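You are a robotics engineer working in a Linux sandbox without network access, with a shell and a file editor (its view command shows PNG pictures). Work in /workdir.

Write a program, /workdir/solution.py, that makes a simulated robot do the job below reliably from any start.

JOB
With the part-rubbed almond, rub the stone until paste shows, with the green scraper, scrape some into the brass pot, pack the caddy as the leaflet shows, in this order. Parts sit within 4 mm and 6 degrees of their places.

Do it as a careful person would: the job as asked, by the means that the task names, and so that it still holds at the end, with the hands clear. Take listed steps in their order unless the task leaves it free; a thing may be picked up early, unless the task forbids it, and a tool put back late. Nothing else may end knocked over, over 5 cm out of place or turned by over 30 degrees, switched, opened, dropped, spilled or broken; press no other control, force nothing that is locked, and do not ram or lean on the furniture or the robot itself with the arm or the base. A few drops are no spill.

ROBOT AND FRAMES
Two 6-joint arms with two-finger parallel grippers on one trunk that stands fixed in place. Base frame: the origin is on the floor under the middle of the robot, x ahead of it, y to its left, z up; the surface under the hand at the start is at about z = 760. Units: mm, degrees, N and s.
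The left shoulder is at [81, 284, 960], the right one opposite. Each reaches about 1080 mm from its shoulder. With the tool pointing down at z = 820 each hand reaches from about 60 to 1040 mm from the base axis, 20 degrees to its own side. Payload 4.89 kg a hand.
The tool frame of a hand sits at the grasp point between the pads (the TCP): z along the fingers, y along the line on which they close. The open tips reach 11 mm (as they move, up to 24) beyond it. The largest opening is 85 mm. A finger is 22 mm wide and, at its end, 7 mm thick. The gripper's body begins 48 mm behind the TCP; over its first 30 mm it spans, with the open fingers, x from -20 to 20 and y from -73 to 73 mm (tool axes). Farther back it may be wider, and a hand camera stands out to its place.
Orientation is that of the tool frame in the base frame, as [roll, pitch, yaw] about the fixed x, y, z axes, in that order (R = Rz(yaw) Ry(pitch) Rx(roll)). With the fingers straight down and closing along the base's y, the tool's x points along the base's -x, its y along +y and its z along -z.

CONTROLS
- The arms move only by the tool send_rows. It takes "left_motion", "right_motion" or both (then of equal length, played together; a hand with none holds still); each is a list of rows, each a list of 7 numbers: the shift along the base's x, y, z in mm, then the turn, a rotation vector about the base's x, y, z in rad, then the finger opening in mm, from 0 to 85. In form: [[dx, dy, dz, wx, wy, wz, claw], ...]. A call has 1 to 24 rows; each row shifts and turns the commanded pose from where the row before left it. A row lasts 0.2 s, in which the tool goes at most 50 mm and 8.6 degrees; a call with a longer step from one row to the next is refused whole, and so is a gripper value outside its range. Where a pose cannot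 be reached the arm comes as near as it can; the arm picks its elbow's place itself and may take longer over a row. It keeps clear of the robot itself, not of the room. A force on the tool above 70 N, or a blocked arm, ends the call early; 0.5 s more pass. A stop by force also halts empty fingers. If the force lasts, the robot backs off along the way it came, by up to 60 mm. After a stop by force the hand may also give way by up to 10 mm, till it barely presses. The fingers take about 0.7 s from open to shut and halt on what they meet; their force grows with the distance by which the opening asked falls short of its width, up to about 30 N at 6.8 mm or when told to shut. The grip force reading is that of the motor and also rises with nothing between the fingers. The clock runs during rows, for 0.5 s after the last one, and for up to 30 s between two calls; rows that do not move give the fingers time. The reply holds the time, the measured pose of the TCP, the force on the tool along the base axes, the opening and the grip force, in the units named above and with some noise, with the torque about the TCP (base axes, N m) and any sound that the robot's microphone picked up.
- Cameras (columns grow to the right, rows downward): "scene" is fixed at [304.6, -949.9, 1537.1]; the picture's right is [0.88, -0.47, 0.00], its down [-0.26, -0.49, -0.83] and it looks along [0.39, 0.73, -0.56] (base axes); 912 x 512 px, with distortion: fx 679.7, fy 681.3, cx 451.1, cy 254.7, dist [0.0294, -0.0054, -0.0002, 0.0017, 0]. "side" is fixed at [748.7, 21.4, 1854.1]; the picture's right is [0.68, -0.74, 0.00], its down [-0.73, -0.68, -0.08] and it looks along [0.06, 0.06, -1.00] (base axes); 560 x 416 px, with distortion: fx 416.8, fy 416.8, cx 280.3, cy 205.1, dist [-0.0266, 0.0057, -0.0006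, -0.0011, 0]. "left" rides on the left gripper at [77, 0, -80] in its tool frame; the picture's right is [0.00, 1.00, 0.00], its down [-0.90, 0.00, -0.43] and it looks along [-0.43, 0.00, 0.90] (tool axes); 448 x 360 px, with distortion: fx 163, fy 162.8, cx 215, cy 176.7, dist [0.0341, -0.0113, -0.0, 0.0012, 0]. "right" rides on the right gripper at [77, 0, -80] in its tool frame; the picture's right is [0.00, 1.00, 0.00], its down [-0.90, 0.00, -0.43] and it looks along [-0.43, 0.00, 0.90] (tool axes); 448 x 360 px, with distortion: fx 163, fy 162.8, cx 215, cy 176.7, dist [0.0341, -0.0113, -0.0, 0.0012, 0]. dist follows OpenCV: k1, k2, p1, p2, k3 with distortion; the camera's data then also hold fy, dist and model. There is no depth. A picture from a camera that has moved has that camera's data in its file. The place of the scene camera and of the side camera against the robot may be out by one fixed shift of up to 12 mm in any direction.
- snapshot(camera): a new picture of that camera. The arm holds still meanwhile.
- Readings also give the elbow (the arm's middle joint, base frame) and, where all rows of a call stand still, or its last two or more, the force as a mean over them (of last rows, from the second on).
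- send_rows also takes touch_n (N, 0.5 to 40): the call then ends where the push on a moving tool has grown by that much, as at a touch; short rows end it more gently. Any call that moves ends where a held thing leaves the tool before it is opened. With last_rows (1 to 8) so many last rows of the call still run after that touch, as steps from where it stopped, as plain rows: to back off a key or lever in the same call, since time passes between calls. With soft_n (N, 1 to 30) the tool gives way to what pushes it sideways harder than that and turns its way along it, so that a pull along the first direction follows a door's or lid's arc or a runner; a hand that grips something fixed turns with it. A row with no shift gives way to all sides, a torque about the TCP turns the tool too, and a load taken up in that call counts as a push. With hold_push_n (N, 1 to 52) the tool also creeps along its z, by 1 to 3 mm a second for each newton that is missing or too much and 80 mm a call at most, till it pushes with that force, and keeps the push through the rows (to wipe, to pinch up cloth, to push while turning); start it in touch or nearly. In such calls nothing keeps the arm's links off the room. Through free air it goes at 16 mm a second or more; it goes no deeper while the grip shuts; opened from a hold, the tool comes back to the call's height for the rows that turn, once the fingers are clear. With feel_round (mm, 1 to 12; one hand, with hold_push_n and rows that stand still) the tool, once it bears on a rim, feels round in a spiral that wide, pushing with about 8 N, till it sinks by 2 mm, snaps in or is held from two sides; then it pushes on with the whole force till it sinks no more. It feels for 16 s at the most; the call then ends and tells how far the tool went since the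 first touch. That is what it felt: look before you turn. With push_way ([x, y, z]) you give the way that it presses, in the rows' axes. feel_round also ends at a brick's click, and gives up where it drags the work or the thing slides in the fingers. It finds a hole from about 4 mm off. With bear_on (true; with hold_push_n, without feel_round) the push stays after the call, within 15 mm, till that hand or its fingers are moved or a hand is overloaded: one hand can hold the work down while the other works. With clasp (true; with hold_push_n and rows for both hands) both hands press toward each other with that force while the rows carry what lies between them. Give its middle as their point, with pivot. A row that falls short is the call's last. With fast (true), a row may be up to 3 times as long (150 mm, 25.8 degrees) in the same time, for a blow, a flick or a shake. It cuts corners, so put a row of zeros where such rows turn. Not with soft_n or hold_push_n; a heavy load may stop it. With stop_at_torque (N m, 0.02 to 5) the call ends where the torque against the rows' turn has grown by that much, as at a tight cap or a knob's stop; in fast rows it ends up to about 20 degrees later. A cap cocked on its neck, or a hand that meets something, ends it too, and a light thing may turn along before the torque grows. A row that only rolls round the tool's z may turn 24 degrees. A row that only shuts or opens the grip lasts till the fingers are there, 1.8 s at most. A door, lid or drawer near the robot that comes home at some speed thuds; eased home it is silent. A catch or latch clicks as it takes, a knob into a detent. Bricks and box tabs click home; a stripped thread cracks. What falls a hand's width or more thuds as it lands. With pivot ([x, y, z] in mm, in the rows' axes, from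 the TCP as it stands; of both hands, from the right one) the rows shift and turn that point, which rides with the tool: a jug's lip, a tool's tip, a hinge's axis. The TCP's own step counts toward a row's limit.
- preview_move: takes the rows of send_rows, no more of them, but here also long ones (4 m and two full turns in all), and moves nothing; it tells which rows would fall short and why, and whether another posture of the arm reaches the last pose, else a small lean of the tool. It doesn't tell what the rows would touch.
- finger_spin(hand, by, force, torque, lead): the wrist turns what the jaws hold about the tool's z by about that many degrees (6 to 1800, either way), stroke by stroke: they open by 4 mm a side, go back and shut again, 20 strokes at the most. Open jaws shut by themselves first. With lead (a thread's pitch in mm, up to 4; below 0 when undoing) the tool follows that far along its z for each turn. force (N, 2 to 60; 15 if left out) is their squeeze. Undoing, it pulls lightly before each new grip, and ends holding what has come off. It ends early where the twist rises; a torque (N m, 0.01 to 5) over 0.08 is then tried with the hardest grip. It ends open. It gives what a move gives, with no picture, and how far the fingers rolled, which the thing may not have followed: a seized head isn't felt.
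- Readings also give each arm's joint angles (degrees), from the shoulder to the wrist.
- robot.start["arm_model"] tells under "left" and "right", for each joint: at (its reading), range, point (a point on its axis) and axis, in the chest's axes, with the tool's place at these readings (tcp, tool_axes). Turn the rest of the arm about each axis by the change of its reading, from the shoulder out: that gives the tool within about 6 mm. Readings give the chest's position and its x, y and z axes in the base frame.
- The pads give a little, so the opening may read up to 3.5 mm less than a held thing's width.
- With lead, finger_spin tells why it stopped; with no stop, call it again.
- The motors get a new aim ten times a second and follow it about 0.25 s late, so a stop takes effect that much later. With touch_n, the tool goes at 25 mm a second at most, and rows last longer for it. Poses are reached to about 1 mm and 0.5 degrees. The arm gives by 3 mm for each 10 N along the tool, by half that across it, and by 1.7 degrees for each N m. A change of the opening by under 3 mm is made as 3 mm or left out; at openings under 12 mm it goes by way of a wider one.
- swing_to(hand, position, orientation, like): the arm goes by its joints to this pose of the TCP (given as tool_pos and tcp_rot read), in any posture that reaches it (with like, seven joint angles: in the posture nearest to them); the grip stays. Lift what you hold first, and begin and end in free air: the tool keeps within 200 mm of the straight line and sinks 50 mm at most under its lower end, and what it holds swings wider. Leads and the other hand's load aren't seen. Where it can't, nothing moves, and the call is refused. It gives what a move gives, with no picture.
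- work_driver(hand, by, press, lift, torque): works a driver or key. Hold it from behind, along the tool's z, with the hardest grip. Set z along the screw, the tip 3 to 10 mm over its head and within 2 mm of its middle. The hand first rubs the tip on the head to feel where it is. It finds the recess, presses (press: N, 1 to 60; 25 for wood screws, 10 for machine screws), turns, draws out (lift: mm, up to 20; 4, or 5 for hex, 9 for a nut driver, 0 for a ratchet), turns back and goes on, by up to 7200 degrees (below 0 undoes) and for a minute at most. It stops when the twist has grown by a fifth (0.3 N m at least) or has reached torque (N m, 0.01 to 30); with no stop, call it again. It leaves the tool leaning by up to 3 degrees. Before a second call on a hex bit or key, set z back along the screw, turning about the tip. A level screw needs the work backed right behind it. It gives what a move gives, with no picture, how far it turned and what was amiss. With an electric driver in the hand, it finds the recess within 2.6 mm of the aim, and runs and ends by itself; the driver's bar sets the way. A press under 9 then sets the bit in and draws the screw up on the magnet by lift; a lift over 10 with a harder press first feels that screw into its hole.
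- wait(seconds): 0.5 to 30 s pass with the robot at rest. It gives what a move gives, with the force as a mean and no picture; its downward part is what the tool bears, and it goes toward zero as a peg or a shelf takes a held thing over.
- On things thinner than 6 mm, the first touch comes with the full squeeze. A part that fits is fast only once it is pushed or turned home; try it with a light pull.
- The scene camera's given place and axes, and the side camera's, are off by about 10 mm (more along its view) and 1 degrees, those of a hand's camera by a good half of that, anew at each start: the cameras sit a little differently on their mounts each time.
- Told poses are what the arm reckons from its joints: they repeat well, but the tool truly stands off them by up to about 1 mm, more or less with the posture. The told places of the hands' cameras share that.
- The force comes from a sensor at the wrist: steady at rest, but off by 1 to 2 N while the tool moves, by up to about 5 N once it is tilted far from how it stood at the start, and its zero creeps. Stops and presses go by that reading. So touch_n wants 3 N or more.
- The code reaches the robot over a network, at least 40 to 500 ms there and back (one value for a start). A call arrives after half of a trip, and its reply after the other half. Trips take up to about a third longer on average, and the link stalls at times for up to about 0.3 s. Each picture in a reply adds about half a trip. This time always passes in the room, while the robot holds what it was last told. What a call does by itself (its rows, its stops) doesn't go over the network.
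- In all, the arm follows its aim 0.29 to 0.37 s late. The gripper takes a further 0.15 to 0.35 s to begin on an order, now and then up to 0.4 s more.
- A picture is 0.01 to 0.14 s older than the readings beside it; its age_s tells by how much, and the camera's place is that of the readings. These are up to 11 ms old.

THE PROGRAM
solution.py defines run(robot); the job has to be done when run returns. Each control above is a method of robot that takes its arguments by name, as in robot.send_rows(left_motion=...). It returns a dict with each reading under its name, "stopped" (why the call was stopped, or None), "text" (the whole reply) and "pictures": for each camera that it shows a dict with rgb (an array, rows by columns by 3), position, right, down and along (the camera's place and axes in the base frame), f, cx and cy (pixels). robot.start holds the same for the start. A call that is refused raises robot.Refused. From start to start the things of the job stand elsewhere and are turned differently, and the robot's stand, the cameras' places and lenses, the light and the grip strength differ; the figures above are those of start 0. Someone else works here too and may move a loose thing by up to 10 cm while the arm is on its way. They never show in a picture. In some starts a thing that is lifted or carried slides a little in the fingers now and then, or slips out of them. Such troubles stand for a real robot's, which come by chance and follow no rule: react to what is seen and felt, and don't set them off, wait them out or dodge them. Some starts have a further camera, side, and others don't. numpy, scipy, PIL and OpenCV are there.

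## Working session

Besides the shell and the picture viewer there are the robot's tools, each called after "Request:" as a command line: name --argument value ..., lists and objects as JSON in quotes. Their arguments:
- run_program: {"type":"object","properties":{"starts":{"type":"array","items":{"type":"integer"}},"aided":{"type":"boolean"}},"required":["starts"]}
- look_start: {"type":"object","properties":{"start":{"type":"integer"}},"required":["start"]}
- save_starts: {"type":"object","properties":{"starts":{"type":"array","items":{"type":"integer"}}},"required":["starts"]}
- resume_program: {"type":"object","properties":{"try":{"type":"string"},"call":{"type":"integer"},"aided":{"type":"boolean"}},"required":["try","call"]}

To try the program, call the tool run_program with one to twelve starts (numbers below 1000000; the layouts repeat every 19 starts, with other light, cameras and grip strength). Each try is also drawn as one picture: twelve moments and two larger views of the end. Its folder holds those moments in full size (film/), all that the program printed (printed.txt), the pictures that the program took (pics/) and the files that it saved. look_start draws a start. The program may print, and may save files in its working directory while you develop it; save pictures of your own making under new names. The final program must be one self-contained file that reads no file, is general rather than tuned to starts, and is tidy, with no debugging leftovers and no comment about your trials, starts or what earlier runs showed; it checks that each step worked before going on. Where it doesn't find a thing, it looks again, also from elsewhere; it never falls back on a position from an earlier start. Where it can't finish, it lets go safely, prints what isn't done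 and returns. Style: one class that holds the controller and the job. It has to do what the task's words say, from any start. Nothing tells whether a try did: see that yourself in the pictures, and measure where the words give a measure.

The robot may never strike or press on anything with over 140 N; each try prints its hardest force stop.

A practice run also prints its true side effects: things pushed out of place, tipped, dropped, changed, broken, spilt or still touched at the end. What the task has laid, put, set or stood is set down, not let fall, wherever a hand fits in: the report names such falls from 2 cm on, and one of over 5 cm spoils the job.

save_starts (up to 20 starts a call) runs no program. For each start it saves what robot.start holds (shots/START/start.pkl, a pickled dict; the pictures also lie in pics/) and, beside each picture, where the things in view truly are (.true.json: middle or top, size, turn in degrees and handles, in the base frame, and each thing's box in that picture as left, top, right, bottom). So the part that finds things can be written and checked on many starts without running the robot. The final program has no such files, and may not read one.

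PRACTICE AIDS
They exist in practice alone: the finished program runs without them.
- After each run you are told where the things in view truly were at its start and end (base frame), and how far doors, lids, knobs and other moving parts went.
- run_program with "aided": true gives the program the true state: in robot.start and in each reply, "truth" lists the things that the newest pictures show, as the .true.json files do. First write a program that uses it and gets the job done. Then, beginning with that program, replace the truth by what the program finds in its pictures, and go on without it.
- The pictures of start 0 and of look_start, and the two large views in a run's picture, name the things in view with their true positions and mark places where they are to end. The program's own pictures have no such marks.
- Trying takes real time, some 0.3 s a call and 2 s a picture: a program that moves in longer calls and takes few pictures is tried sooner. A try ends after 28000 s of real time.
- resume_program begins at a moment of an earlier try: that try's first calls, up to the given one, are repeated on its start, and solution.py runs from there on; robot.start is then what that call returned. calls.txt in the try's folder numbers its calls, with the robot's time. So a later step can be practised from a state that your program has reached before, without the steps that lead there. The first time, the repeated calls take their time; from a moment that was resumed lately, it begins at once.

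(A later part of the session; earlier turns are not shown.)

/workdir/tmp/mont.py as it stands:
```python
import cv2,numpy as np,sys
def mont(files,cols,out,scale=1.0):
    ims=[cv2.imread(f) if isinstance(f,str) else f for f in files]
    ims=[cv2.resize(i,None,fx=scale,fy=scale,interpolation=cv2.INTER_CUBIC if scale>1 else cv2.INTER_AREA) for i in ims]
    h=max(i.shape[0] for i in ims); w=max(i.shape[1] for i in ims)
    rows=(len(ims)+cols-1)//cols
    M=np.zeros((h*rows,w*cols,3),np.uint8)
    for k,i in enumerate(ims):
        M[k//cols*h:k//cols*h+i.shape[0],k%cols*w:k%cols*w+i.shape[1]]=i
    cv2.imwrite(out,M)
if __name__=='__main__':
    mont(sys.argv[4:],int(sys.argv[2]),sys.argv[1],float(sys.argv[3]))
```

```bash
cd /workdir; head -150 runs/040_start12/log.txt | cut -c1-170
```

```text
  found 3 caddy off [3.4 1.1] yaw -0.8 foot 0.0 tilt 0 
  mount left [ 0.4  1.8 -5.5  0.6 -0.  -0.5] caddy off [-0.7  0.4] yaw -0.5 foot 0.0 tilt 0
  mount right [-4.2 -2.3 -3.2 -0.8 -0.2  0.2] caddy off [-0.9 -0.1] yaw -0.6 foot 0.0 tilt 0
[21 t46] rub []
  found 23 stone off [-1.5 -0.8] yaw -93.0 foot -12.2 tilt 0 almond off [ 1.1 -0.2] yaw -1.7 foot -0.2 tilt 0
[24 t53] steady ['left']
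   almond off [2.  0.3] yaw -1.7 foot -0.2 tilt 0 left 6
     34 [809.2, -219.6, 809.9] [-0.3, 0.3, 0.3] 9.2 0.0 
     35 [809.2, -219.7, 810.1] [-0.3, 0.0, 0.4] 9.2 0.0 
     36 [808.9, -219.7, 802.7] [0.0, 0.1, 0.8] 9.2 0.7 touch
     37 [810.6, -216.9, 802.6] [0.2, -1.6, 2.4] 9.6 1.3 
     38 [810.8, -217.1, 802.2] [-0.4, -1.5, 1.5] 10.0 2.9 
     39 [810.8, -217.6, 802.1] [-1.4, -1.7, 4.0] 10.0 3.6 
     40 [810.9, -217.8, 802.0] [-1.4, -3.3, 4.6] 10.4 4.1 
     41 [810.7, -217.7, 801.7] [0.3, -0.1, -0.3] 16.4 0.1 
     42 [810.4, -216.6, 812.3] [0.5, -0.3, -1.9] 16.4 0.0 
   almond off [2.3 1. ] yaw -1.5 foot -0.2 tilt 0 left 6
     45 [813.5, -218.2, 810.5] [0.2, -0.4, -0.4] 8.8 0.0 
     46 [813.4, -218.1, 810.6] [0.2, -0.7, -0.1] 8.8 0.0 
     47 [813.5, -218.4, 804.5] [0.0, -0.1, -0.3] 8.8 0.1 touch
     48 [806.0, -223.2, 803.6] [-0.2, -0.4, -0.1] 8.8 0.0 
     49 [806.3, -222.7, 803.1] [1.0, -0.7, 0.0] 9.2 0.9 
     50 [805.6, -224.1, 802.1] [-0.7, -1.5, 1.0] 10.0 2.3 
     51 [805.3, -224.2, 802.0] [-0.9, -2.0, 2.1] 10.0 3.7 
     52 [806.8, -222.5, 801.5] [0.2, -0.1, -0.9] 16.8 0.0 
     53 [806.3, -222.6, 813.6] [0.3, 0.3, -1.2] 16.8 0.1 
   almond off [-2.3 -0.6] yaw -175.7 foot -0.2 tilt 0 left 5
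     56 [807.4, -224.5, 810.0] [0.3, -0.5, -0.9] 9.2 0.0 
     57 [807.4, -224.5, 810.1] [0.1, -0.4, -0.5] 9.2 0.0 
     58 [807.2, -224.5, 810.3] [-0.4, -0.2, -0.5] 9.2 0.0 
     59 [807.4, -224.5, 803.1] [0.1, -0.4, -0.2] 9.2 0.0 touch
     60 [811.0, -216.6, 802.3] [-0.4, -2.3, 1.1] 10.0 0.7 
     61 [810.7, -216.8, 802.1] [-0.9, -2.7, 0.9] 10.0 0.9 
     62 [810.8, -216.8, 801.4] [-0.6, -0.4, 0.0] 8.0 0.1 
     63 [810.9, -216.4, 801.1] [-0.2, -1.0, -0.4] 8.0 0.1 
     64 [811.2, -216.9, 800.8] [-0.1, -1.1, -1.0] 16.8 0.0 
     65 [810.7, -216.8, 812.3] [0.2, -0.1, -0.5] 16.8 0.0 
   almond off [1.2 0.6] yaw 1.7 foot -0.2 tilt 0 left 4
     68 [795.1, -239.9, 809.4] [0.1, -0.5, 0.0] 8.0 0.1 
     69 [795.1, -239.8, 809.5] [-0.1, -0.7, -0.2] 8.0 0.0 
     70 [794.8, -239.7, 803.8] [-0.4, -0.6, -0.2] 8.4 0.9 touch
     71 [806.3, -224.3, 803.4] [0.2, -1.9, 1.4] 8.4 0.9 
     72 [805.9, -224.2, 802.9] [-1.5, -1.7, 2.0] 8.8 2.6 
     73 [806.1, -224.2, 802.9] [-1.8, -1.6, 2.0] 9.2 3.5 
     74 [804.9, -225.2, 802.6] [-2.4, -2.6, 4.3] 9.2 3.3 
     75 [805.4, -225.5, 802.0] [0.3, -0.4, -0.2] 16.8 0.0 
     76 [806.1, -222.9, 813.7] [-0.1, -0.1, -1.2] 16.8 0.0 
   almond off [1.1 0.6] yaw 0.4 foot -0.2 tilt 0 left 4
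     79 [805.3, -224.9, 810.0] [0.1, -0.6, -0.6] 9.6 0.0 
     80 [805.3, -224.9, 810.2] [0.4, -0.6, -0.7] 9.6 0.2 
     81 [805.9, -226.2, 809.4] [-0.1, -0.6, -0.3] 9.6 0.0 
     82 [805.5, -226.2, 809.6] [-0.4, -0.6, -0.9] 9.6 0.1 
     83 [805.4, -225.9, 803.3] [0.8, 0.2, 1.5] 9.2 3.5 touch
  !! 84 [] stopped in row 2 (right hand): the held thing left the tool; the commanded pose is now the measured one
     84 [805.2, -226.0, 803.3] [-0.3, -0.9, 2.8] 9.2 2.8 touch
     85 [804.6, -226.4, 802.6] [-2.6, -2.5, 3.9] 9.2 3.9 
     86 [805.1, -226.6, 802.6] [-2.5, -2.8, 4.1] 9.2 4.1 
     87 [804.5, -227.4, 802.7] [-1.4, -2.4, 2.6] 9.2 3.9 
     88 [805.3, -226.0, 801.1] [-0.3, -1.0, -0.3] 16.8 0.1 
     89 [804.6, -226.1, 813.5] [0.0, -1.1, -0.9] 16.8 0.2 
   almond off [ 2.3 -0.1] yaw 5.4 foot -0.2 tilt 0 left 3
     92 [804.5, -229.1, 810.2] [0.1, -0.6, 0.3] 9.6 0.0 
     93 [804.4, -229.1, 810.3] [0.0, -0.8, 0.3] 9.6 0.1 
     94 [804.5, -228.3, 809.1] [-0.4, -0.6, -0.3] 9.6 0.1 
     95 [804.7, -228.4, 803.7] [-0.8, -0.9, 2.7] 8.4 1.0 touch
     96 [806.6, -224.9, 803.1] [-1.7, -2.6, 3.8] 8.8 2.7 
     97 [806.5, -224.2, 803.2] [-1.3, -1.8, 2.6] 9.2 2.7 
     98 [806.3, -224.6, 803.0] [-1.6, -1.8, 2.4] 9.2 3.2 
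     99 [805.1, -224.6, 802.7] [-1.5, -2.4, 2.8] 9.2 3.8 
     100 [805.1, -224.8, 802.2] [0.1, -0.7, -0.1] 16.8 0.0 
     101 [806.3, -223.4, 813.6] [-0.1, -1.4, -0.8] 16.8 0.0 
   almond off [1.5 1.1] yaw -0.1 foot -0.2 tilt 0 left 3
     104 [804.8, -224.2, 810.8] [0.0, -0.5, -0.2] 9.2 0.0 
     105 [804.8, -224.2, 811.0] [-0.1, -0.3, -0.3] 9.2 0.0 
     106 [805.2, -224.2, 803.0] [-1.1, -0.6, 4.1] 9.2 11.1 touch
     107 [810.7, -217.0, 802.9] [-1.2, -1.8, 1.2] 9.2 1.8 
     108 [810.3, -217.1, 802.5] [-1.5, -2.1, 1.2] 9.6 2.0 
     109 [810.2, -217.1, 802.5] [-0.8, -1.9, 2.0] 9.6 3.0 
     110 [810.1, -217.1, 802.4] [-0.6, -2.4, 1.8] 9.6 2.9 
     111 [810.4, -217.0, 801.3] [-0.3, -1.0, 0.1] 17.2 0.1 
     112 [810.8, -217.0, 813.5] [-0.4, -0.8, -0.5] 17.2 0.1 
   almond off [1.8 0.1] yaw 0.0 foot -0.2 tilt 0 left 2
     115 [810.8, -216.5, 810.5] [-0.6, -0.7, -1.1] 8.4 0.1 
     116 [810.7, -216.5, 810.3] [-0.7, -0.6, -1.0] 8.4 0.0 
     117 [810.9, -216.7, 803.3] [0.0, -0.1, -0.1] 8.8 1.1 touch
     118 [806.2, -222.5, 803.1] [1.3, 0.3, 1.8] 8.8 1.0 
     119 [806.1, -223.0, 802.6] [-0.5, -2.2, 0.9] 9.2 2.3 
     120 [805.9, -223.9, 802.4] [-1.5, -2.4, 1.2] 9.6 2.5 
     121 [805.6, -223.6, 802.4] [-1.2, -2.1, 1.2] 9.6 2.4 
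     122 [805.8, -222.6, 801.8] [0.2, -0.8, -0.8] 17.2 0.0 
     123 [806.1, -222.9, 813.8] [-0.7, -0.9, -0.6] 17.2 0.1 
   almond off [1.4 1. ] yaw 0.3 foot -0.2 tilt 0 left 1
   almond off [1.4 0.8] yaw 0.8 foot -0.2 tilt 0 left 0
     130 [806.2, -222.8, 810.2] [-0.3, -1.5, -0.1] 8.4 0.1 
     131 [806.2, -222.9, 810.3] [-0.2, -1.5, -0.1] 8.4 0.0 
     132 [806.1, -222.9, 803.5] [-0.4, -1.2, -0.2] 8.8 0.9 touch
     133 [826.3, -192.9, 803.5] [-1.6, -2.0, 2.0] 8.8 1.1 
     134 [826.4, -192.8, 802.4] [-0.6, -1.6, -0.8] 16.4 0.1 
     135 [826.2, -192.6, 815.5] [0.3, -0.7, -1.6] 16.4 0.1 
[135 t341] fill_pot []
  found 140 pot off [-0.   0.4] yaw -85.0 foot 0.0 tilt 0 
[140 t349] pick ['scraper']
  found 142 scraper off [-0.4 -0.2] yaw -0.2 foot 0.0 tilt 0 
[146 t361] scrape ['right', (0,)]
  in hand scraper off [-0.4 -0.2] yaw 0.4 foot -0.0 tilt 0
     147 [518.4, 8.7, 828.6] [-0.5, -1.0, -1.0] 14.0 44.8 
     148 [884.8, -245.1, 870.7] [-0.9, -1.6, -1.1] 14.0 44.9 
  found 149 stone off [ 1.  -3.9] yaw -93.0 foot -12.2 tilt 0 almond off [-0.2  0.4] yaw -5.2 foot -0.2 tilt 0
     150 [769.0, -224.7, 898.1] [-0.6, -0.8, -0.8] 14.0 44.8 
[150 t369] steady ['left']
     151 [789.4, -159.8, 814.9] [0.8, 1.2, 1.7] 13.6 0.0 
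     152 [789.3, -158.3, 800.3] [1.1, 1.4, 1.4] 13.6 0.0 touch
     153 [789.3, -158.2, 800.1] [-0.3, 2.2, 11.4] 13.6 0.2 
     154 [856.2, -200.8, 844.4] [-0.3, -0.3, 0.0] 14.0 45.0 
     155 [856.0, -200.4, 837.2] [-0.6, -0.3, 0.5] 14.0 45.0 touch
     156 [819.4, -210.6, 837.2] [0.7, 0.5, 2.9] 14.0 44.6 
     157 [818.4, -210.6, 852.0] [-0.6, -0.6, -0.9] 14.0 44.4 
     158 [818.6, -210.9, 877.2] [-1.5, -1.2, 0.4] 14.0 44.6 
     159 [789.2, -158.4, 850.0] [0.9, 1.4, 0.9] 13.6 0.2 
     160 [469.6, 589.7, 1000.1] [-0.5, -0.1, 0.8] 85.2 0.0 
[161 t396] wipe_into_pot ['right']
  in hand scraper off [-0.1 -0.2] yaw 0.4 foot -36.3 tilt 37
     162 [774.8, -411.9, 855.2] [-0.1, -0.6, -1.1] 14.0 44.8 
  found 163 pot off [0.6 1.5] yaw -85.0 foot 0.0 tilt 0 
     164 [717.9, -369.0, 876.8] [-2.2, -0.3, 0.4] 14.0 44.9 
     165 [719.1, -369.1, 863.1] [-2.3, 0.2, -0.2] 14.0 45.5 
     166 [717.3, -368.4, 835.3] [-2.1, 0.0, 1.2] 14.0 44.3 touch
     167 [731.7, -372.0, 842.7] [-2.4, -0.7, -1.0] 14.0 44.9 
     168 [718.1, -368.7, 843.8] [-2.3, 0.9, -0.6] 14.0 45.3 
     169 [718.0, -368.8, 835.0] [-1.8, 0.6, 0.0] 14.0 44.6 touch
     170 [732.4, -372.6, 842.4] [-2.3, -0.6, -0.6] 14.0 44.7 
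     171 [718.1, -368.0, 843.4] [-1.6, -0.4, -1.0] 14.0 44.6 
     172 [718.0, -369.1, 834.8] [-1.9, -0.4, 0.9] 14.0 45.0 touch
     173 [732.3, -372.4, 841.7] [-2.3, 0.2, -0.5] 14.0 44.6 
     174 [718.0, -368.4, 843.6] [-2.4, 0.6, -0.8] 14.0 44.5 
     175 [717.8, -369.5, 834.5] [-2.2, 0.2, -0.1] 14.0 45.0 touch
     176 [732.0, -372.2, 841.6] [-1.8, 0.4, -1.2] 14.0 44.6 
     177 [718.6, -368.7, 843.8] [-1.8, -0.4, -0.8] 14.0 44.6 
     178 [718.2, -369.3, 877.4] [-2.3, 0.3, -0.7] 14.0 45.3 
[179 t432] scrape ['right', (-13, 13)]
  in hand scraper off [-0.5 -0.5] yaw 0.4 foot -49.7 tilt 56
     180 [882.0, -238.9, 869.9] [-1.3, -0.9, -1.3] 14.0 44.6 
  found 181 stone off [ 2.6 -6. ] yaw -93.0 foot -12.2 tilt 0 almond off [-0. -0.] yaw -6.9 foot -0.2 tilt 0
     182 [778.3, -235.1, 898.5] [-1.3, -0.7, -0.3] 14.0 44.8 
[182 t438] steady ['left']
     183 [792.1, -154.9, 815.5] [1.3, 2.1, 0.8] 14.0 0.0 
     184 [792.2, -154.6, 800.0] [1.4, 1.9, 2.2] 14.0 0.1 touch
     185 [792.2, -154.5, 799.8] [0.0, 2.6, 10.2] 14.0 0.0 
     186 [865.4, -210.1, 844.8] [-1.6, -0.3, 0.3] 14.0 45.2 
     187 [864.9, -210.0, 835.4] [-0.7, 0.3, 0.3] 14.0 44.5 touch
```

```bash
cd /workdir && grep -v '^     ' runs/040_start13/log.txt | head -50 | cut -c1-170
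```

```text
  found 3 caddy off [1.2 5.8] yaw -0.5 foot 0.0 tilt 0 
  mount left [-2.7  3.9 -2.2  0.4 -0.4 -0. ] caddy off [-0.8 -0.7] yaw -0.2 foot 0.0 tilt 0
  mount right [-1.9  3.   8.9  0.1 -0.1  0.2] caddy off [-0.7 -0.3] yaw -0.4 foot 0.0 tilt 0
[21 t43] rub []
  found 24 stone off [ 1.  -1.7] yaw -102.0 foot -12.2 tilt 0 almond off [ 0.7 -0. ] yaw -3.1 foot -0.2 tilt 0
[25 t56] steady ['left']
   almond off [-3.3 -0.3] yaw 179.2 foot -0.2 tilt 0 left 6
   almond off [ 2.3 -0.5] yaw 2.6 foot -0.2 tilt 0 left 6
   almond off [ 2.1 -0.7] yaw 3.3 foot -0.2 tilt 0 left 5
   almond off [1.9 0.2] yaw 2.8 foot -0.2 tilt 0 left 4
   almond off [1.2 0. ] yaw 1.1 foot -0.2 tilt 0 left 3
   almond off [1.8 0.1] yaw 1.3 foot -0.2 tilt 0 left 2
   almond off [2.  0.6] yaw 0.8 foot -0.2 tilt 0 left 1
   almond off [2.  0.4] yaw 0.9 foot -0.2 tilt 0 left 0
  !! 116 [] stopped in row 3 (right hand): the held thing left the tool; the commanded pose is now the measured one
[118 t279] fill_pot []
  found 123 pot off [-0.6  0.3] yaw -98.0 foot 0.0 tilt 0 
[123 t286] pick ['scraper']
  found 125 scraper off [ 0.4 -0.1] yaw -0.5 foot 0.0 tilt 0 
[129 t297] scrape ['right', (0,)]
  in hand scraper off [ 0.4 -0.2] yaw -0.4 foot 0.0 tilt 0
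  found 132 stone off [-3.4 -4.4] yaw -102.0 foot -12.2 tilt 0 almond off [0.9 0.3] yaw -2.0 foot -0.2 tilt 0
  FAIL 132 the blade cannot get at the rubbed patch
[132 t301] set_down ['right']
  in hand scraper off [ 0.3 -0.3] yaw -0.3 foot 0.2 tilt 0
  high -0.0
[140 t320] fill_pot []
  found 142 pot off [-0.7  0.6] yaw -98.0 foot 0.0 tilt 0 
[142 t324] pick ['scraper']
  found 144 scraper off [-0.  -0.1] yaw -0.3 foot 0.0 tilt 0 
[147 t334] scrape ['right', (0,)]
  in hand scraper off [-0.  -0.3] yaw 0.4 foot -0.0 tilt 0
  found 150 stone off [-4.4 -4.9] yaw -102.0 foot -12.2 tilt 0 almond off [-1.3  0.2] yaw 176.3 foot -0.2 tilt 0
  FAIL 150 the blade cannot get at the rubbed patch
[150 t338] set_down ['right']
  in hand scraper off [-0.3  0.1] yaw -0.3 foot -0.3 tilt 1
  high -0.2
[158 t356] fill_pot []
  found 160 pot off [-0.8  0.5] yaw -98.0 foot 0.0 tilt 0 
[160 t360] pick ['scraper']
  found 162 scraper off [ 0.1 -0.4] yaw -0.5 foot 0.0 tilt 0 
[166 t371] scrape ['right', (0,)]
  in hand scraper off [ 0.1 -0. ] yaw -0.7 foot 0.0 tilt 0
  found 169 stone off [-2.9 -4.9] yaw -102.0 foot -12.2 tilt 0 almond off [1.  0.1] yaw -2.6 foot -0.2 tilt 0
  FAIL 169 the blade cannot get at the rubbed patch
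[169 t376] set_down ['right']
  in hand scraper off [-0.2 -0.2] yaw -0.5 foot 0.4 tilt 0
  high 0.1
[175 t393] fill_pot []
  found 177 pot off [-0.8  0.5] yaw -98.0 foot 0.0 tilt 0 
```

```bash
cd /workdir && ls -la --time-style=full-iso runs/040_start12 | head -20; ls -la --time-style=full-iso runs/040_start13 | head; sed -n 150,260p runs/040_start12/log.txt | cut -c1-150 | grep -v '^     2[4-9]'; head -5 runs/040_start12/calls.txt; ls -d --time-style=full-iso -l runs/03*
```

```text
total 59756
drwxr-xr-x  4 agent agent    4096 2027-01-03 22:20:25.677218771 +0000 .
drwxr-xr-x 55 agent agent    4096 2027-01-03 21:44:52.377128792 +0000 ..
-rw-r--r--  1 agent agent   11199 1970-01-01 00:00:00.000000000 +0000 calls.txt
drwxr-xr-x  2 agent agent    4096 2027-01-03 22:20:25.529218765 +0000 film
-rw-r--r--  1 agent agent 1464273 1970-01-01 00:00:00.000000000 +0000 film.png
-rw-r--r--  1 agent agent   23661 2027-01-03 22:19:26.566969230 +0000 log.txt
drwxr-xr-x  2 agent agent   12288 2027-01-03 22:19:09.042714276 +0000 pics
-rw-r--r--  1 agent agent     559 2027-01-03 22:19:35.162011468 +0000 printed.txt
-rw-r--r--  1 agent agent     573 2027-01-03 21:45:45.408655946 +0000 s021.pkl
-rw-r--r--  1 agent agent    1033 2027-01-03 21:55:59.191891488 +0000 s135.pkl
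-rw-r--r--  1 agent agent    1362 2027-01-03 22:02:03.142193615 +0000 s240.pkl
-rw-r--r--  1 agent agent    1362 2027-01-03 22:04:41.729055355 +0000 s288.pkl
-rw-r--r--  1 agent agent    1362 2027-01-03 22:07:23.105330360 +0000 s337.pkl
-rw-r--r--  1 agent agent    1362 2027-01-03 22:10:06.728578943 +0000 s386.pkl
-rw-r--r--  1 agent agent    1362 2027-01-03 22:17:03.877082550 +0000 s470.pkl
-rw-r--r--  1 agent agent   53849 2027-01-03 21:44:52.110746594 +0000 solution.py
-rw-r--r--  1 agent agent  487175 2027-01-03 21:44:58.469680513 +0000 v003_locate_caddy.pkl
-rw-r--r--  1 agent agent  487820 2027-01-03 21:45:08.524206594 +0000 v006_calibrate.pkl
-rw-r--r--  1 agent agent  487820 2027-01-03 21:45:13.864125794 +0000 v008_calibrate.pkl
total 19332
drwxr-xr-x  4 agent agent    4096 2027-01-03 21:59:06.773164829 +0000 .
drwxr-xr-x 55 agent agent    4096 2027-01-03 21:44:52.377128792 +0000 ..
-rw-r--r--  1 agent agent    4826 1970-01-01 00:00:00.000000000 +0000 calls.txt
drwxr-xr-x  2 agent agent    4096 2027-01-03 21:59:06.733164827 +0000 film
-rw-r--r--  1 agent agent 1484936 1970-01-01 00:00:00.000000000 +0000 film.png
-rw-r--r--  1 agent agent    9759 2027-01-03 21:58:30.337163292 +0000 log.txt
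drwxr-xr-x  2 agent agent    4096 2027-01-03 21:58:17.552990841 +0000 pics
-rw-r--r--  1 agent agent     625 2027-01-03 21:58:38.981568288 +0000 printed.txt
-rw-r--r--  1 agent agent     573 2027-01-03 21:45:44.213205931 +0000 s021.pkl
     187 [864.9, -210.0, 835.4] [-0.7, 0.3, 0.3] 14.0 44.5 touch
     188 [823.4, -221.8, 835.6] [1.5, 0.4, 2.4] 14.0 44.6 
     189 [823.1, -222.2, 850.3] [-1.6, -0.3, 0.5] 14.0 45.0 
     190 [848.2, -189.2, 847.0] [-0.5, -4.4, 3.0] 14.0 44.6 
     191 [848.4, -188.5, 837.1] [-0.3, -2.1, 0.5] 14.0 44.5 touch
     192 [815.1, -195.8, 837.2] [1.1, 0.0, 1.8] 14.0 45.1 
     193 [815.1, -196.0, 852.9] [-0.8, -0.1, -0.3] 14.0 44.5 
     194 [814.7, -195.3, 877.4] [-0.9, -0.3, -0.4] 14.0 44.8 
     195 [792.4, -154.5, 850.3] [0.8, 2.1, 1.1] 14.0 0.1 
     196 [469.2, 589.5, 1000.0] [-0.5, 0.0, 0.7] 84.8 0.1 
[197 t474] wipe_into_pot ['right']
  in hand scraper off [2.  0.2] yaw 0.4 foot -36.5 tilt 35
     198 [773.8, -413.6, 855.2] [0.1, -0.7, -1.2] 14.0 45.3 
  found 199 pot off [0.2 1.3] yaw -85.0 foot 0.0 tilt 0 
     200 [722.6, -371.5, 875.8] [-2.1, 0.2, -0.6] 14.0 45.1 
     201 [723.3, -370.5, 863.9] [-2.5, -0.3, 0.7] 14.0 44.5 
     202 [723.5, -370.6, 836.0] [-1.3, 0.1, 1.3] 14.0 44.9 touch
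     203 [736.9, -373.5, 843.3] [-2.3, 0.9, -0.7] 14.0 44.7 
     204 [723.0, -370.7, 843.7] [-1.8, -0.2, -0.3] 14.0 44.6 
     205 [722.8, -371.0, 835.5] [-1.6, 0.3, 1.5] 14.0 44.9 touch
     206 [737.1, -373.6, 842.9] [-2.2, 0.0, -1.0] 14.0 44.7 
     207 [723.3, -370.9, 843.9] [-1.2, 0.1, 0.0] 14.0 44.9 
     208 [722.2, -370.7, 835.4] [-1.0, 0.5, 0.1] 14.0 45.1 touch
     209 [736.2, -373.9, 842.4] [-1.7, 0.3, -1.3] 14.0 45.0 
     210 [722.9, -370.8, 843.8] [-1.3, -0.3, -0.6] 14.0 45.2 
     211 [722.9, -370.7, 835.0] [-1.4, 0.0, 0.5] 14.0 44.7 touch
     212 [736.5, -374.1, 841.7] [-2.1, 0.8, -0.5] 14.0 44.6 
     213 [723.3, -370.1, 844.5] [-0.9, 0.9, -0.7] 14.0 44.8 
     214 [722.5, -371.1, 877.6] [-2.3, 0.2, -0.7] 14.0 44.3 
  FAIL 234 the pot is nowhere to be seen
[234 t546] set_down ['right']
  in hand scraper off [1.3 0.3] yaw 0.4 foot -10.3 tilt 6
     236 [518.5, 8.8, 795.8] [-0.5, -0.3, -0.3] 14.0 45.2 touch
  high 9.6
[240 t562] fill_pot []
  found 242 pot off [-0.2  0.8] yaw -85.0 foot 0.0 tilt 0 
[242 t565] pick ['scraper']
  found 244 scraper off [-0.7  0.2] yaw 0.3 foot 0.0 tilt 0 
[248 t576] scrape ['right', (0,)]
  in hand scraper off [-0.7  0.3] yaw -0.1 foot -0.0 tilt 0
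  found 251 stone off [ 4.  -4.9] yaw -93.0 foot -12.2 tilt 0 almond off [0.1 0.5] yaw 170.5 foot -0.2 tilt 0
[252 t584] steady ['left']
[263 t611] wipe_into_pot ['right']
  in hand scraper off [-0.7  0.6] yaw -0.4 foot -36.2 tilt 38
  FAIL 280 the pot is nowhere to be seen
[280 t641] set_down ['right']
  in hand scraper off [-0.7 -0.4] yaw 0.1 foot -5.5 tilt 2
  high 5.7
[288 t660] fill_pot []
  found 290 pot off [-0.1  0.8] yaw -85.0 foot 0.0 tilt 0 
[290 t664] pick ['scraper']
  found 292 scraper off [-0.7 -0.2] yaw -0.7 foot 0.0 tilt 0 
[297 t677] scrape ['right', (0,)]
  in hand scraper off [-0.7  0.2] yaw 0.4 foot 0.0 tilt 0
  found 300 stone off [ 3.3 -4.5] yaw -93.0 foot -12.2 tilt 0 almond off [-0.5 -0.1] yaw -6.4 foot -0.2 tilt 0
     301 [768.7, -224.5, 897.9] [-1.3, -0.2, -0.2] 14.0 45.0 
[301 t685] steady ['left']
     302 [792.0, -157.0, 815.9] [1.3, 1.5, 1.6] 13.6 0.0 
     303 [792.5, -157.0, 800.2] [1.4, 1.5, 2.4] 13.6 0.0 touch
     304 [792.5, -156.8, 800.0] [-0.6, 2.0, 11.7] 13.6 0.2 
     305 [855.7, -200.0, 844.9] [-0.6, -0.2, 0.6] 14.0 45.2 
     306 [856.5, -200.9, 837.6] [-0.5, -0.3, 0.5] 14.0 44.7 touch
     307 [817.7, -212.1, 837.5] [2.0, 1.3, 3.6] 14.0 45.1 
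     308 [816.9, -212.2, 852.4] [-0.5, 0.2, -0.6] 14.0 44.5 
     309 [817.3, -212.3, 877.3] [-0.7, 0.7, -0.5] 14.0 44.7 
     310 [792.2, -156.7, 850.3] [1.2, 1.7, 1.4] 13.6 0.0 
     311 [469.1, 589.3, 999.7] [-0.4, -0.4, 0.7] 85.2 0.0 
[312 t711] wipe_into_pot ['right']
  in hand scraper off [-0.2  0. ] yaw 0.0 foot -36.9 tilt 34
     313 [780.6, -415.6, 855.4] [0.7, -0.2, -1.1] 14.0 43.8 
     315 [679.0, -487.5, 854.5] [-0.2, -0.6, -1.0] 14.0 45.2 
     317 [684.5, -248.9, 1007.6] [0.0, -0.7, -1.1] 14.0 45.0 
     319 [683.3, 199.0, 1007.0] [0.1, -0.1, -0.9] 14.0 44.7 
     321 [859.5, -150.1, 1031.7] [-1.2, -0.3, -1.3] 14.0 44.7 
     323 [563.6, -549.7, 1006.3] [0.0, 0.4, 0.0] 14.0 44.8 
     325 [820.2, -599.6, 1031.4] [-1.0, 0.1, -0.9] 14.0 44.5 
     327 [534.5, -49.6, 1006.0] [0.1, -0.8, -0.8] 14.0 45.0 
  FAIL 329 the pot is nowhere to be seen
[329 t742] set_down ['right']
  in hand scraper off [-0.4  0.5] yaw 0.1 foot -11.9 tilt 5
     331 [518.2, 13.8, 811.1] [-0.3, -0.9, -1.0] 14.0 44.8 
     332 [517.0, 13.3, 811.1] [0.0, -0.1, -0.9] 14.0 44.5 
     333 [516.9, 13.3, 797.5] [0.1, 0.0, 0.1] 14.0 44.7 touch
  high 11.4
[337 t760] fill_pot []
1 3.4 s send_rows
2 5.3 s send_rows
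3 5.6 s snapshot
4 8.5 s send_rows
5 14.2 s send_rows
drwxr-xr-x 2 agent agent 4096 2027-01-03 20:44:02.864974861 +0000 runs/030_start17
drwxr-xr-x 2 agent agent 4096 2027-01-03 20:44:02.856974861 +0000 runs/031_start17
drwxr-xr-x 2 agent agent 4096 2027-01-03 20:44:02.848974861 +0000 runs/032_start10
drwxr-xr-x 2 agent agent 4096 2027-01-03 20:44:02.884974862 +0000 runs/032_start12
drwxr-xr-x 2 agent agent 4096 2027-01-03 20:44:02.872974862 +0000 runs/032_start17
drwxr-xr-x 2 agent agent 4096 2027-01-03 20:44:02.892974863 +0000 runs/032_start6
drwxr-xr-x 2 agent agent 4096 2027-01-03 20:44:04.708974939 +0000 runs/033_start17
drwxr-xr-x 2 agent agent 4096 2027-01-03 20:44:04.744974941 +0000 runs/034_start10
drwxr-xr-x 2 agent agent 4096 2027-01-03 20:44:04.720974940 +0000 runs/034_start12
drwxr-xr-x 2 agent agent 4096 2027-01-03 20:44:04.728974940 +0000 runs/034_start15
drwxr-xr-x 2 agent agent 4096 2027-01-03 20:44:04.736974940 +0000 runs/034_start17
drwxr-xr-x 4 agent agent 4096 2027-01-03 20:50:25.064990982 +0000 runs/035_start10
drwxr-xr-x 4 agent agent 4096 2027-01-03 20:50:20.292990781 +0000 runs/035_start12
drwxr-xr-x 4 agent agent 4096 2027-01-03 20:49:17.636988138 +0000 runs/035_start15
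drwxr-xr-x 4 agent agent 4096 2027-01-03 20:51:07.452992770 +0000 runs/035_start17
drwxr-xr-x 4 agent agent 4096 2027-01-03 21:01:04.453017950 +0000 runs/036_start0
drwxr-xr-x 4 agent agent 4096 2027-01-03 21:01:02.217017856 +0000 runs/036_start1
drwxr-xr-x 4 agent agent 4096 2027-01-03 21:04:33.997026789 +0000 runs/036_start17
drwxr-xr-x 4 agent agent 4096 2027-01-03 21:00:47.077017217 +0000 runs/036_start8
drwxr-xr-x 4 agent agent 4096 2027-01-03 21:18:39.397062446 +0000 runs/037_start12
drwxr-xr-x 4 agent agent 4096 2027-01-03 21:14:37.657052250 +0000 runs/037_start17
drwxr-xr-x 4 agent agent 4096 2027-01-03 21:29:56.857091020 +0000 runs/038_start12
drwxr-xr-x 4 agent agent 4096 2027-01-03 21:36:38.037107941 +0000 runs/039_start13
```

View /workdir/runs/040_start12/film.png

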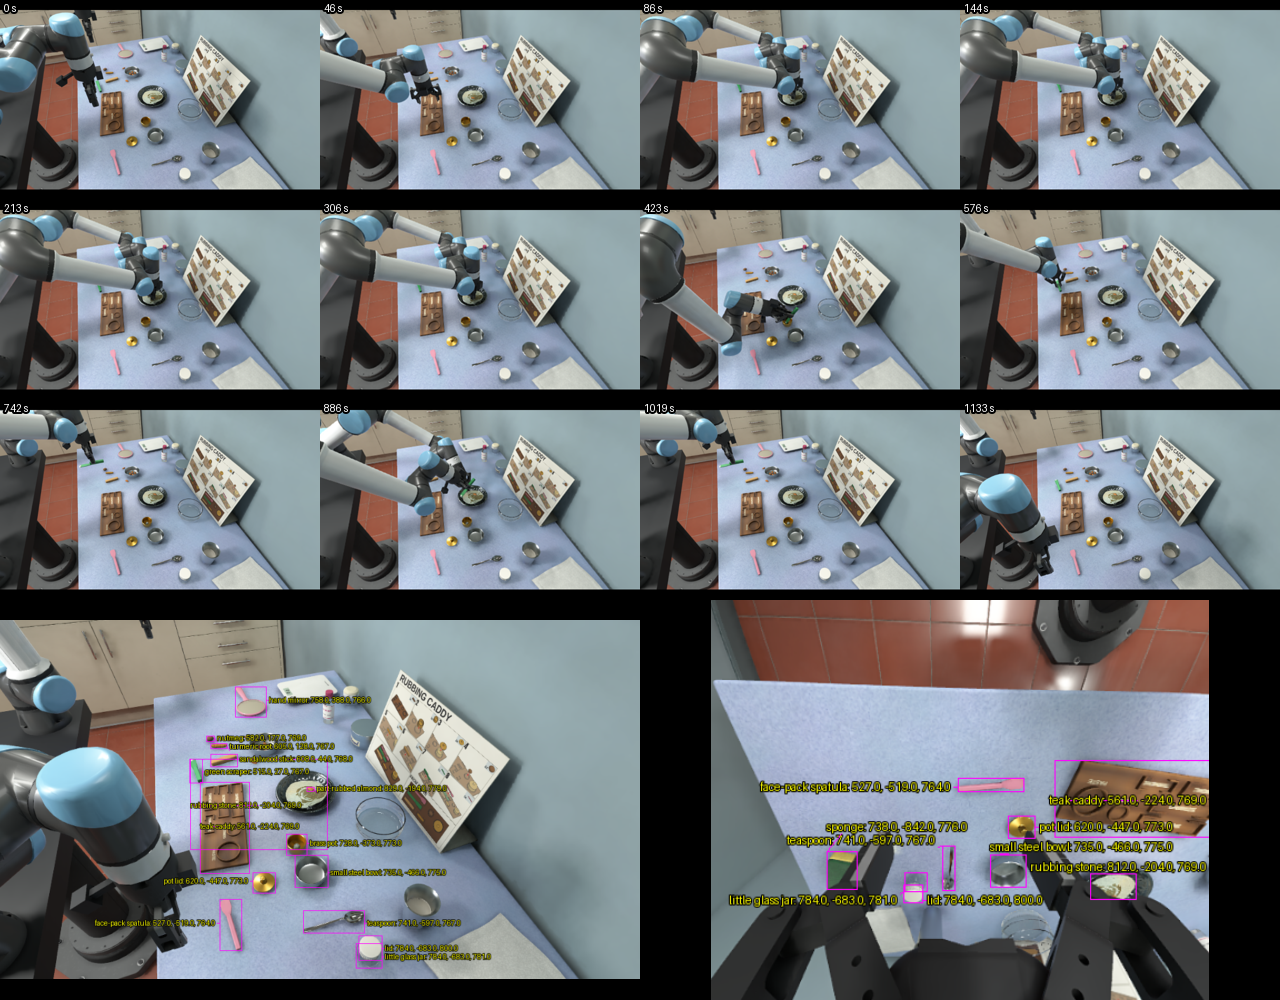

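```bash
cd /workdir && cat tmp/vm.py tmp/vc.py; ls runs/040_start12/*.pkl | head -50 | xargs -n1 basename | tr '\n' ' '; R=runs/040_start12; python3 tmp/vm.py tmp/o.png 3 1 $R/v023* $R/v043* $R/v149* $R/v161* $R/v163* $R/v179* $R/v197* $R/v199* $R/v217*
```

```text
import sys,pickle,cv2,glob
sys.path.insert(0,'/workdir/tmp')
from mont import mont
out,cols,sc=sys.argv[1],int(sys.argv[2]),float(sys.argv[3])
mont([pickle.load(open(f,'rb'))['rgb'][...,::-1] for f in sys.argv[4:]],cols,out,sc)
import sys,pickle,cv2,glob
sys.path.insert(0,'/workdir/tmp')
from mont import mont
out,cols,sc=sys.argv[1],int(sys.argv[2]),float(sys.argv[3])
x0,y0,x1,y1=map(int,sys.argv[4].split(','))
mont([pickle.load(open(f,'rb'))['rgb'][y0:y1,x0:x1,::-1] for f in sys.argv[5:]],cols,out,sc)
s021.pkl s135.pkl s240.pkl s288.pkl s337.pkl s386.pkl s470.pkl v003_locate_caddy.pkl v006_calibrate.pkl v008_calibrate.pkl v010_calibrate.pkl v012_calibrate.pkl v015_calibrate.pkl v017_calibrate.pkl v019_calibrate.pkl v021_calibrate.pkl v023_locate_stone.pkl v030_see_almond.pkl v044_see_almond.pkl v055_see_almond.pkl v067_see_almond.pkl v078_see_almond.pkl v091_see_almond.pkl v103_see_almond.pkl v114_see_almond.pkl v125_see_almond.pkl v129_see_almond.pkl v138_locate.pkl v140_locate.pkl v142_locate.pkl v149_locate_stone.pkl v161_fill_pot.pkl v163_locate.pkl v179_wipe_into_pot.pkl v181_locate_stone.pkl v197_fill_pot.pkl v199_locate.pkl v215_wipe_into_pot.pkl v217_locate.pkl v219_locate.pkl v221_locate.pkl v223_overviews.pkl v225_overviews.pkl v227_overviews.pkl v229_overviews.pkl v231_overviews.pkl v233_overviews.pkl v234_overviews.pkl v242_locate.pkl v244_locate.pkl Traceback (most recent call last):
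  File "/workdir/tmp/vm.py", line 5, in <module>
    mont([pickle.load(open(f,'rb'))['rgb'][...,::-1] for f in sys.argv[4:]],cols,out,sc)
                      ~~~~^^^^^^^^
FileNotFoundError: [Errno 2] No such file or directory: 'runs/040_start12/v043*'
```

View /workdir/tmp/o.png

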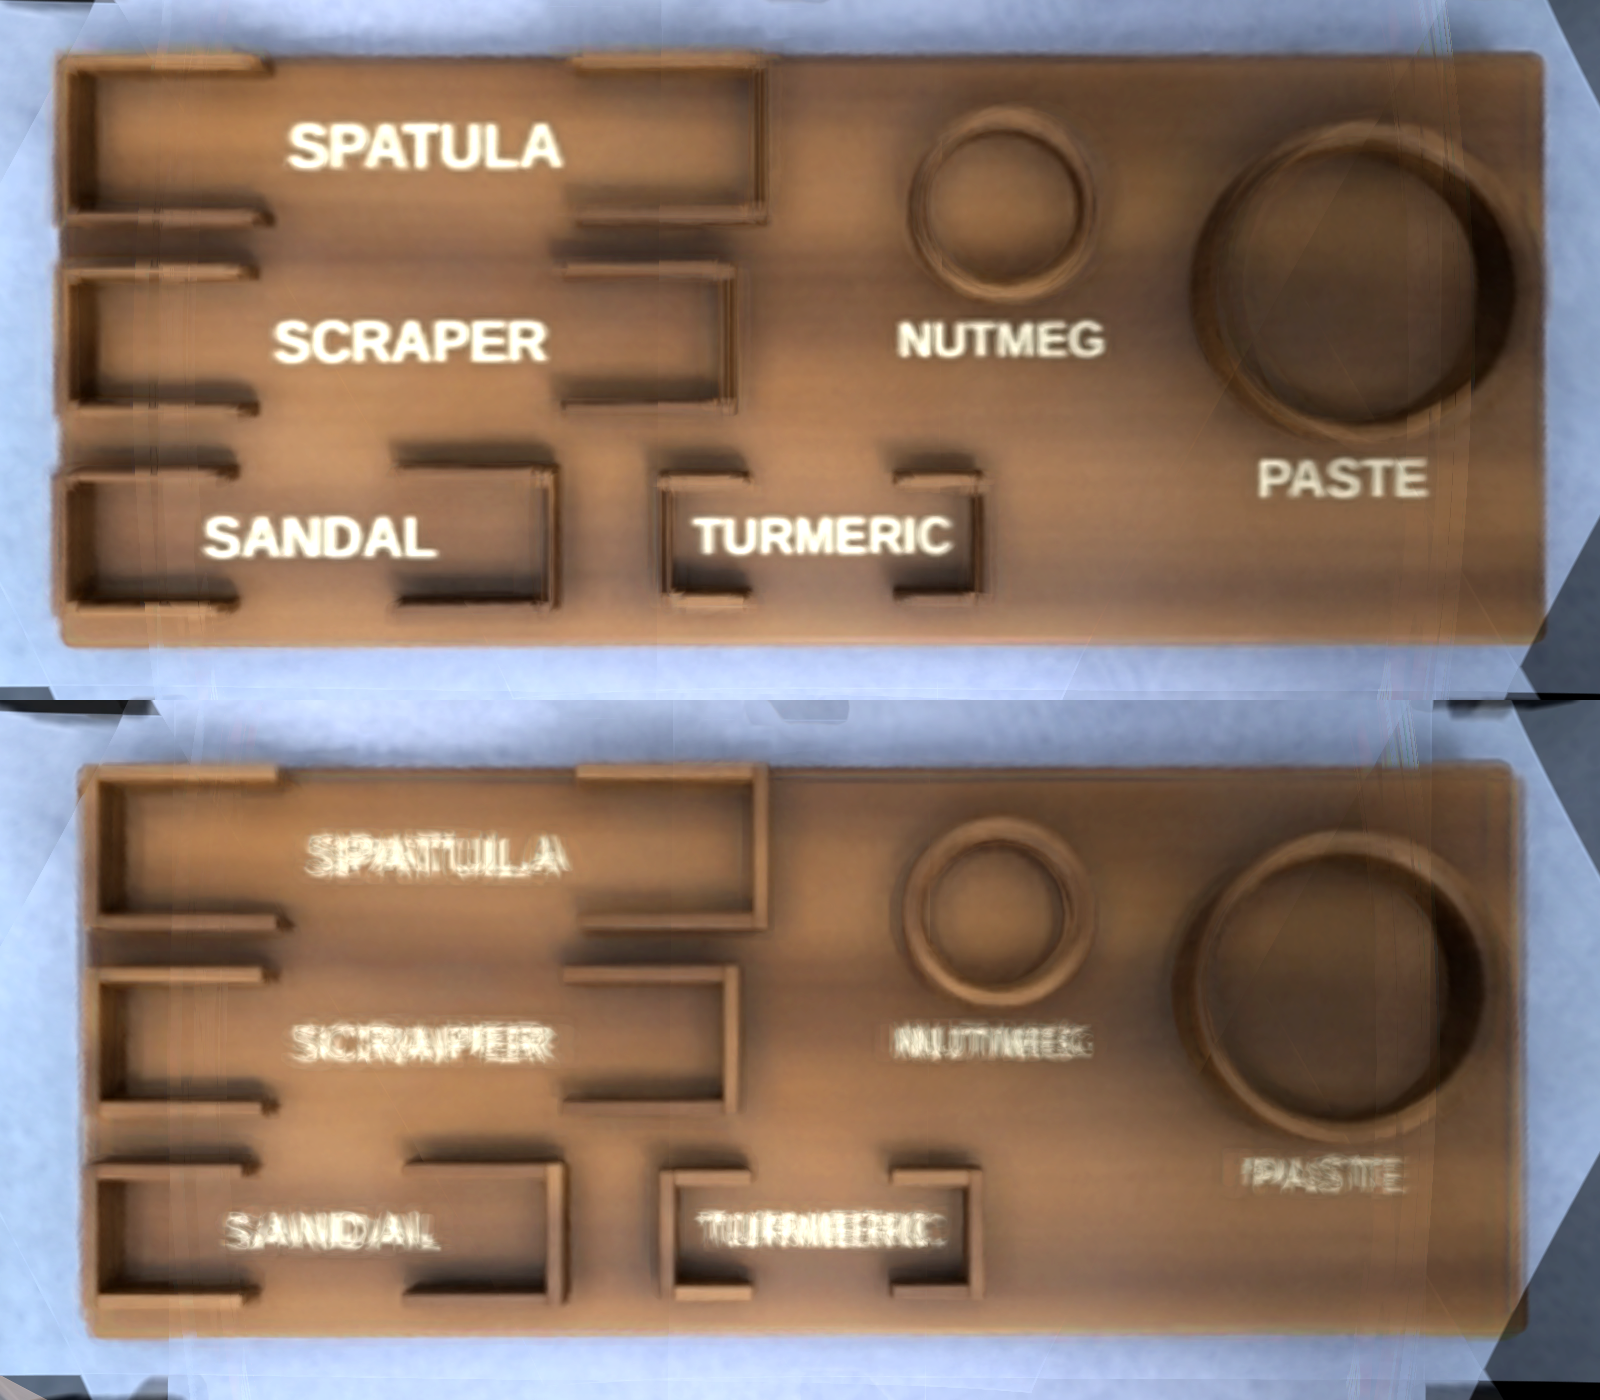

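```bash
cd /workdir && R=runs/040_start12; python3 tmp/vm.py tmp/o.png 3 1 $R/v023* $R/v044* $R/v149* $R/v161* $R/v163* $R/v179* $R/v197* $R/v199* $R/v217*
```

```text
(no output)
```

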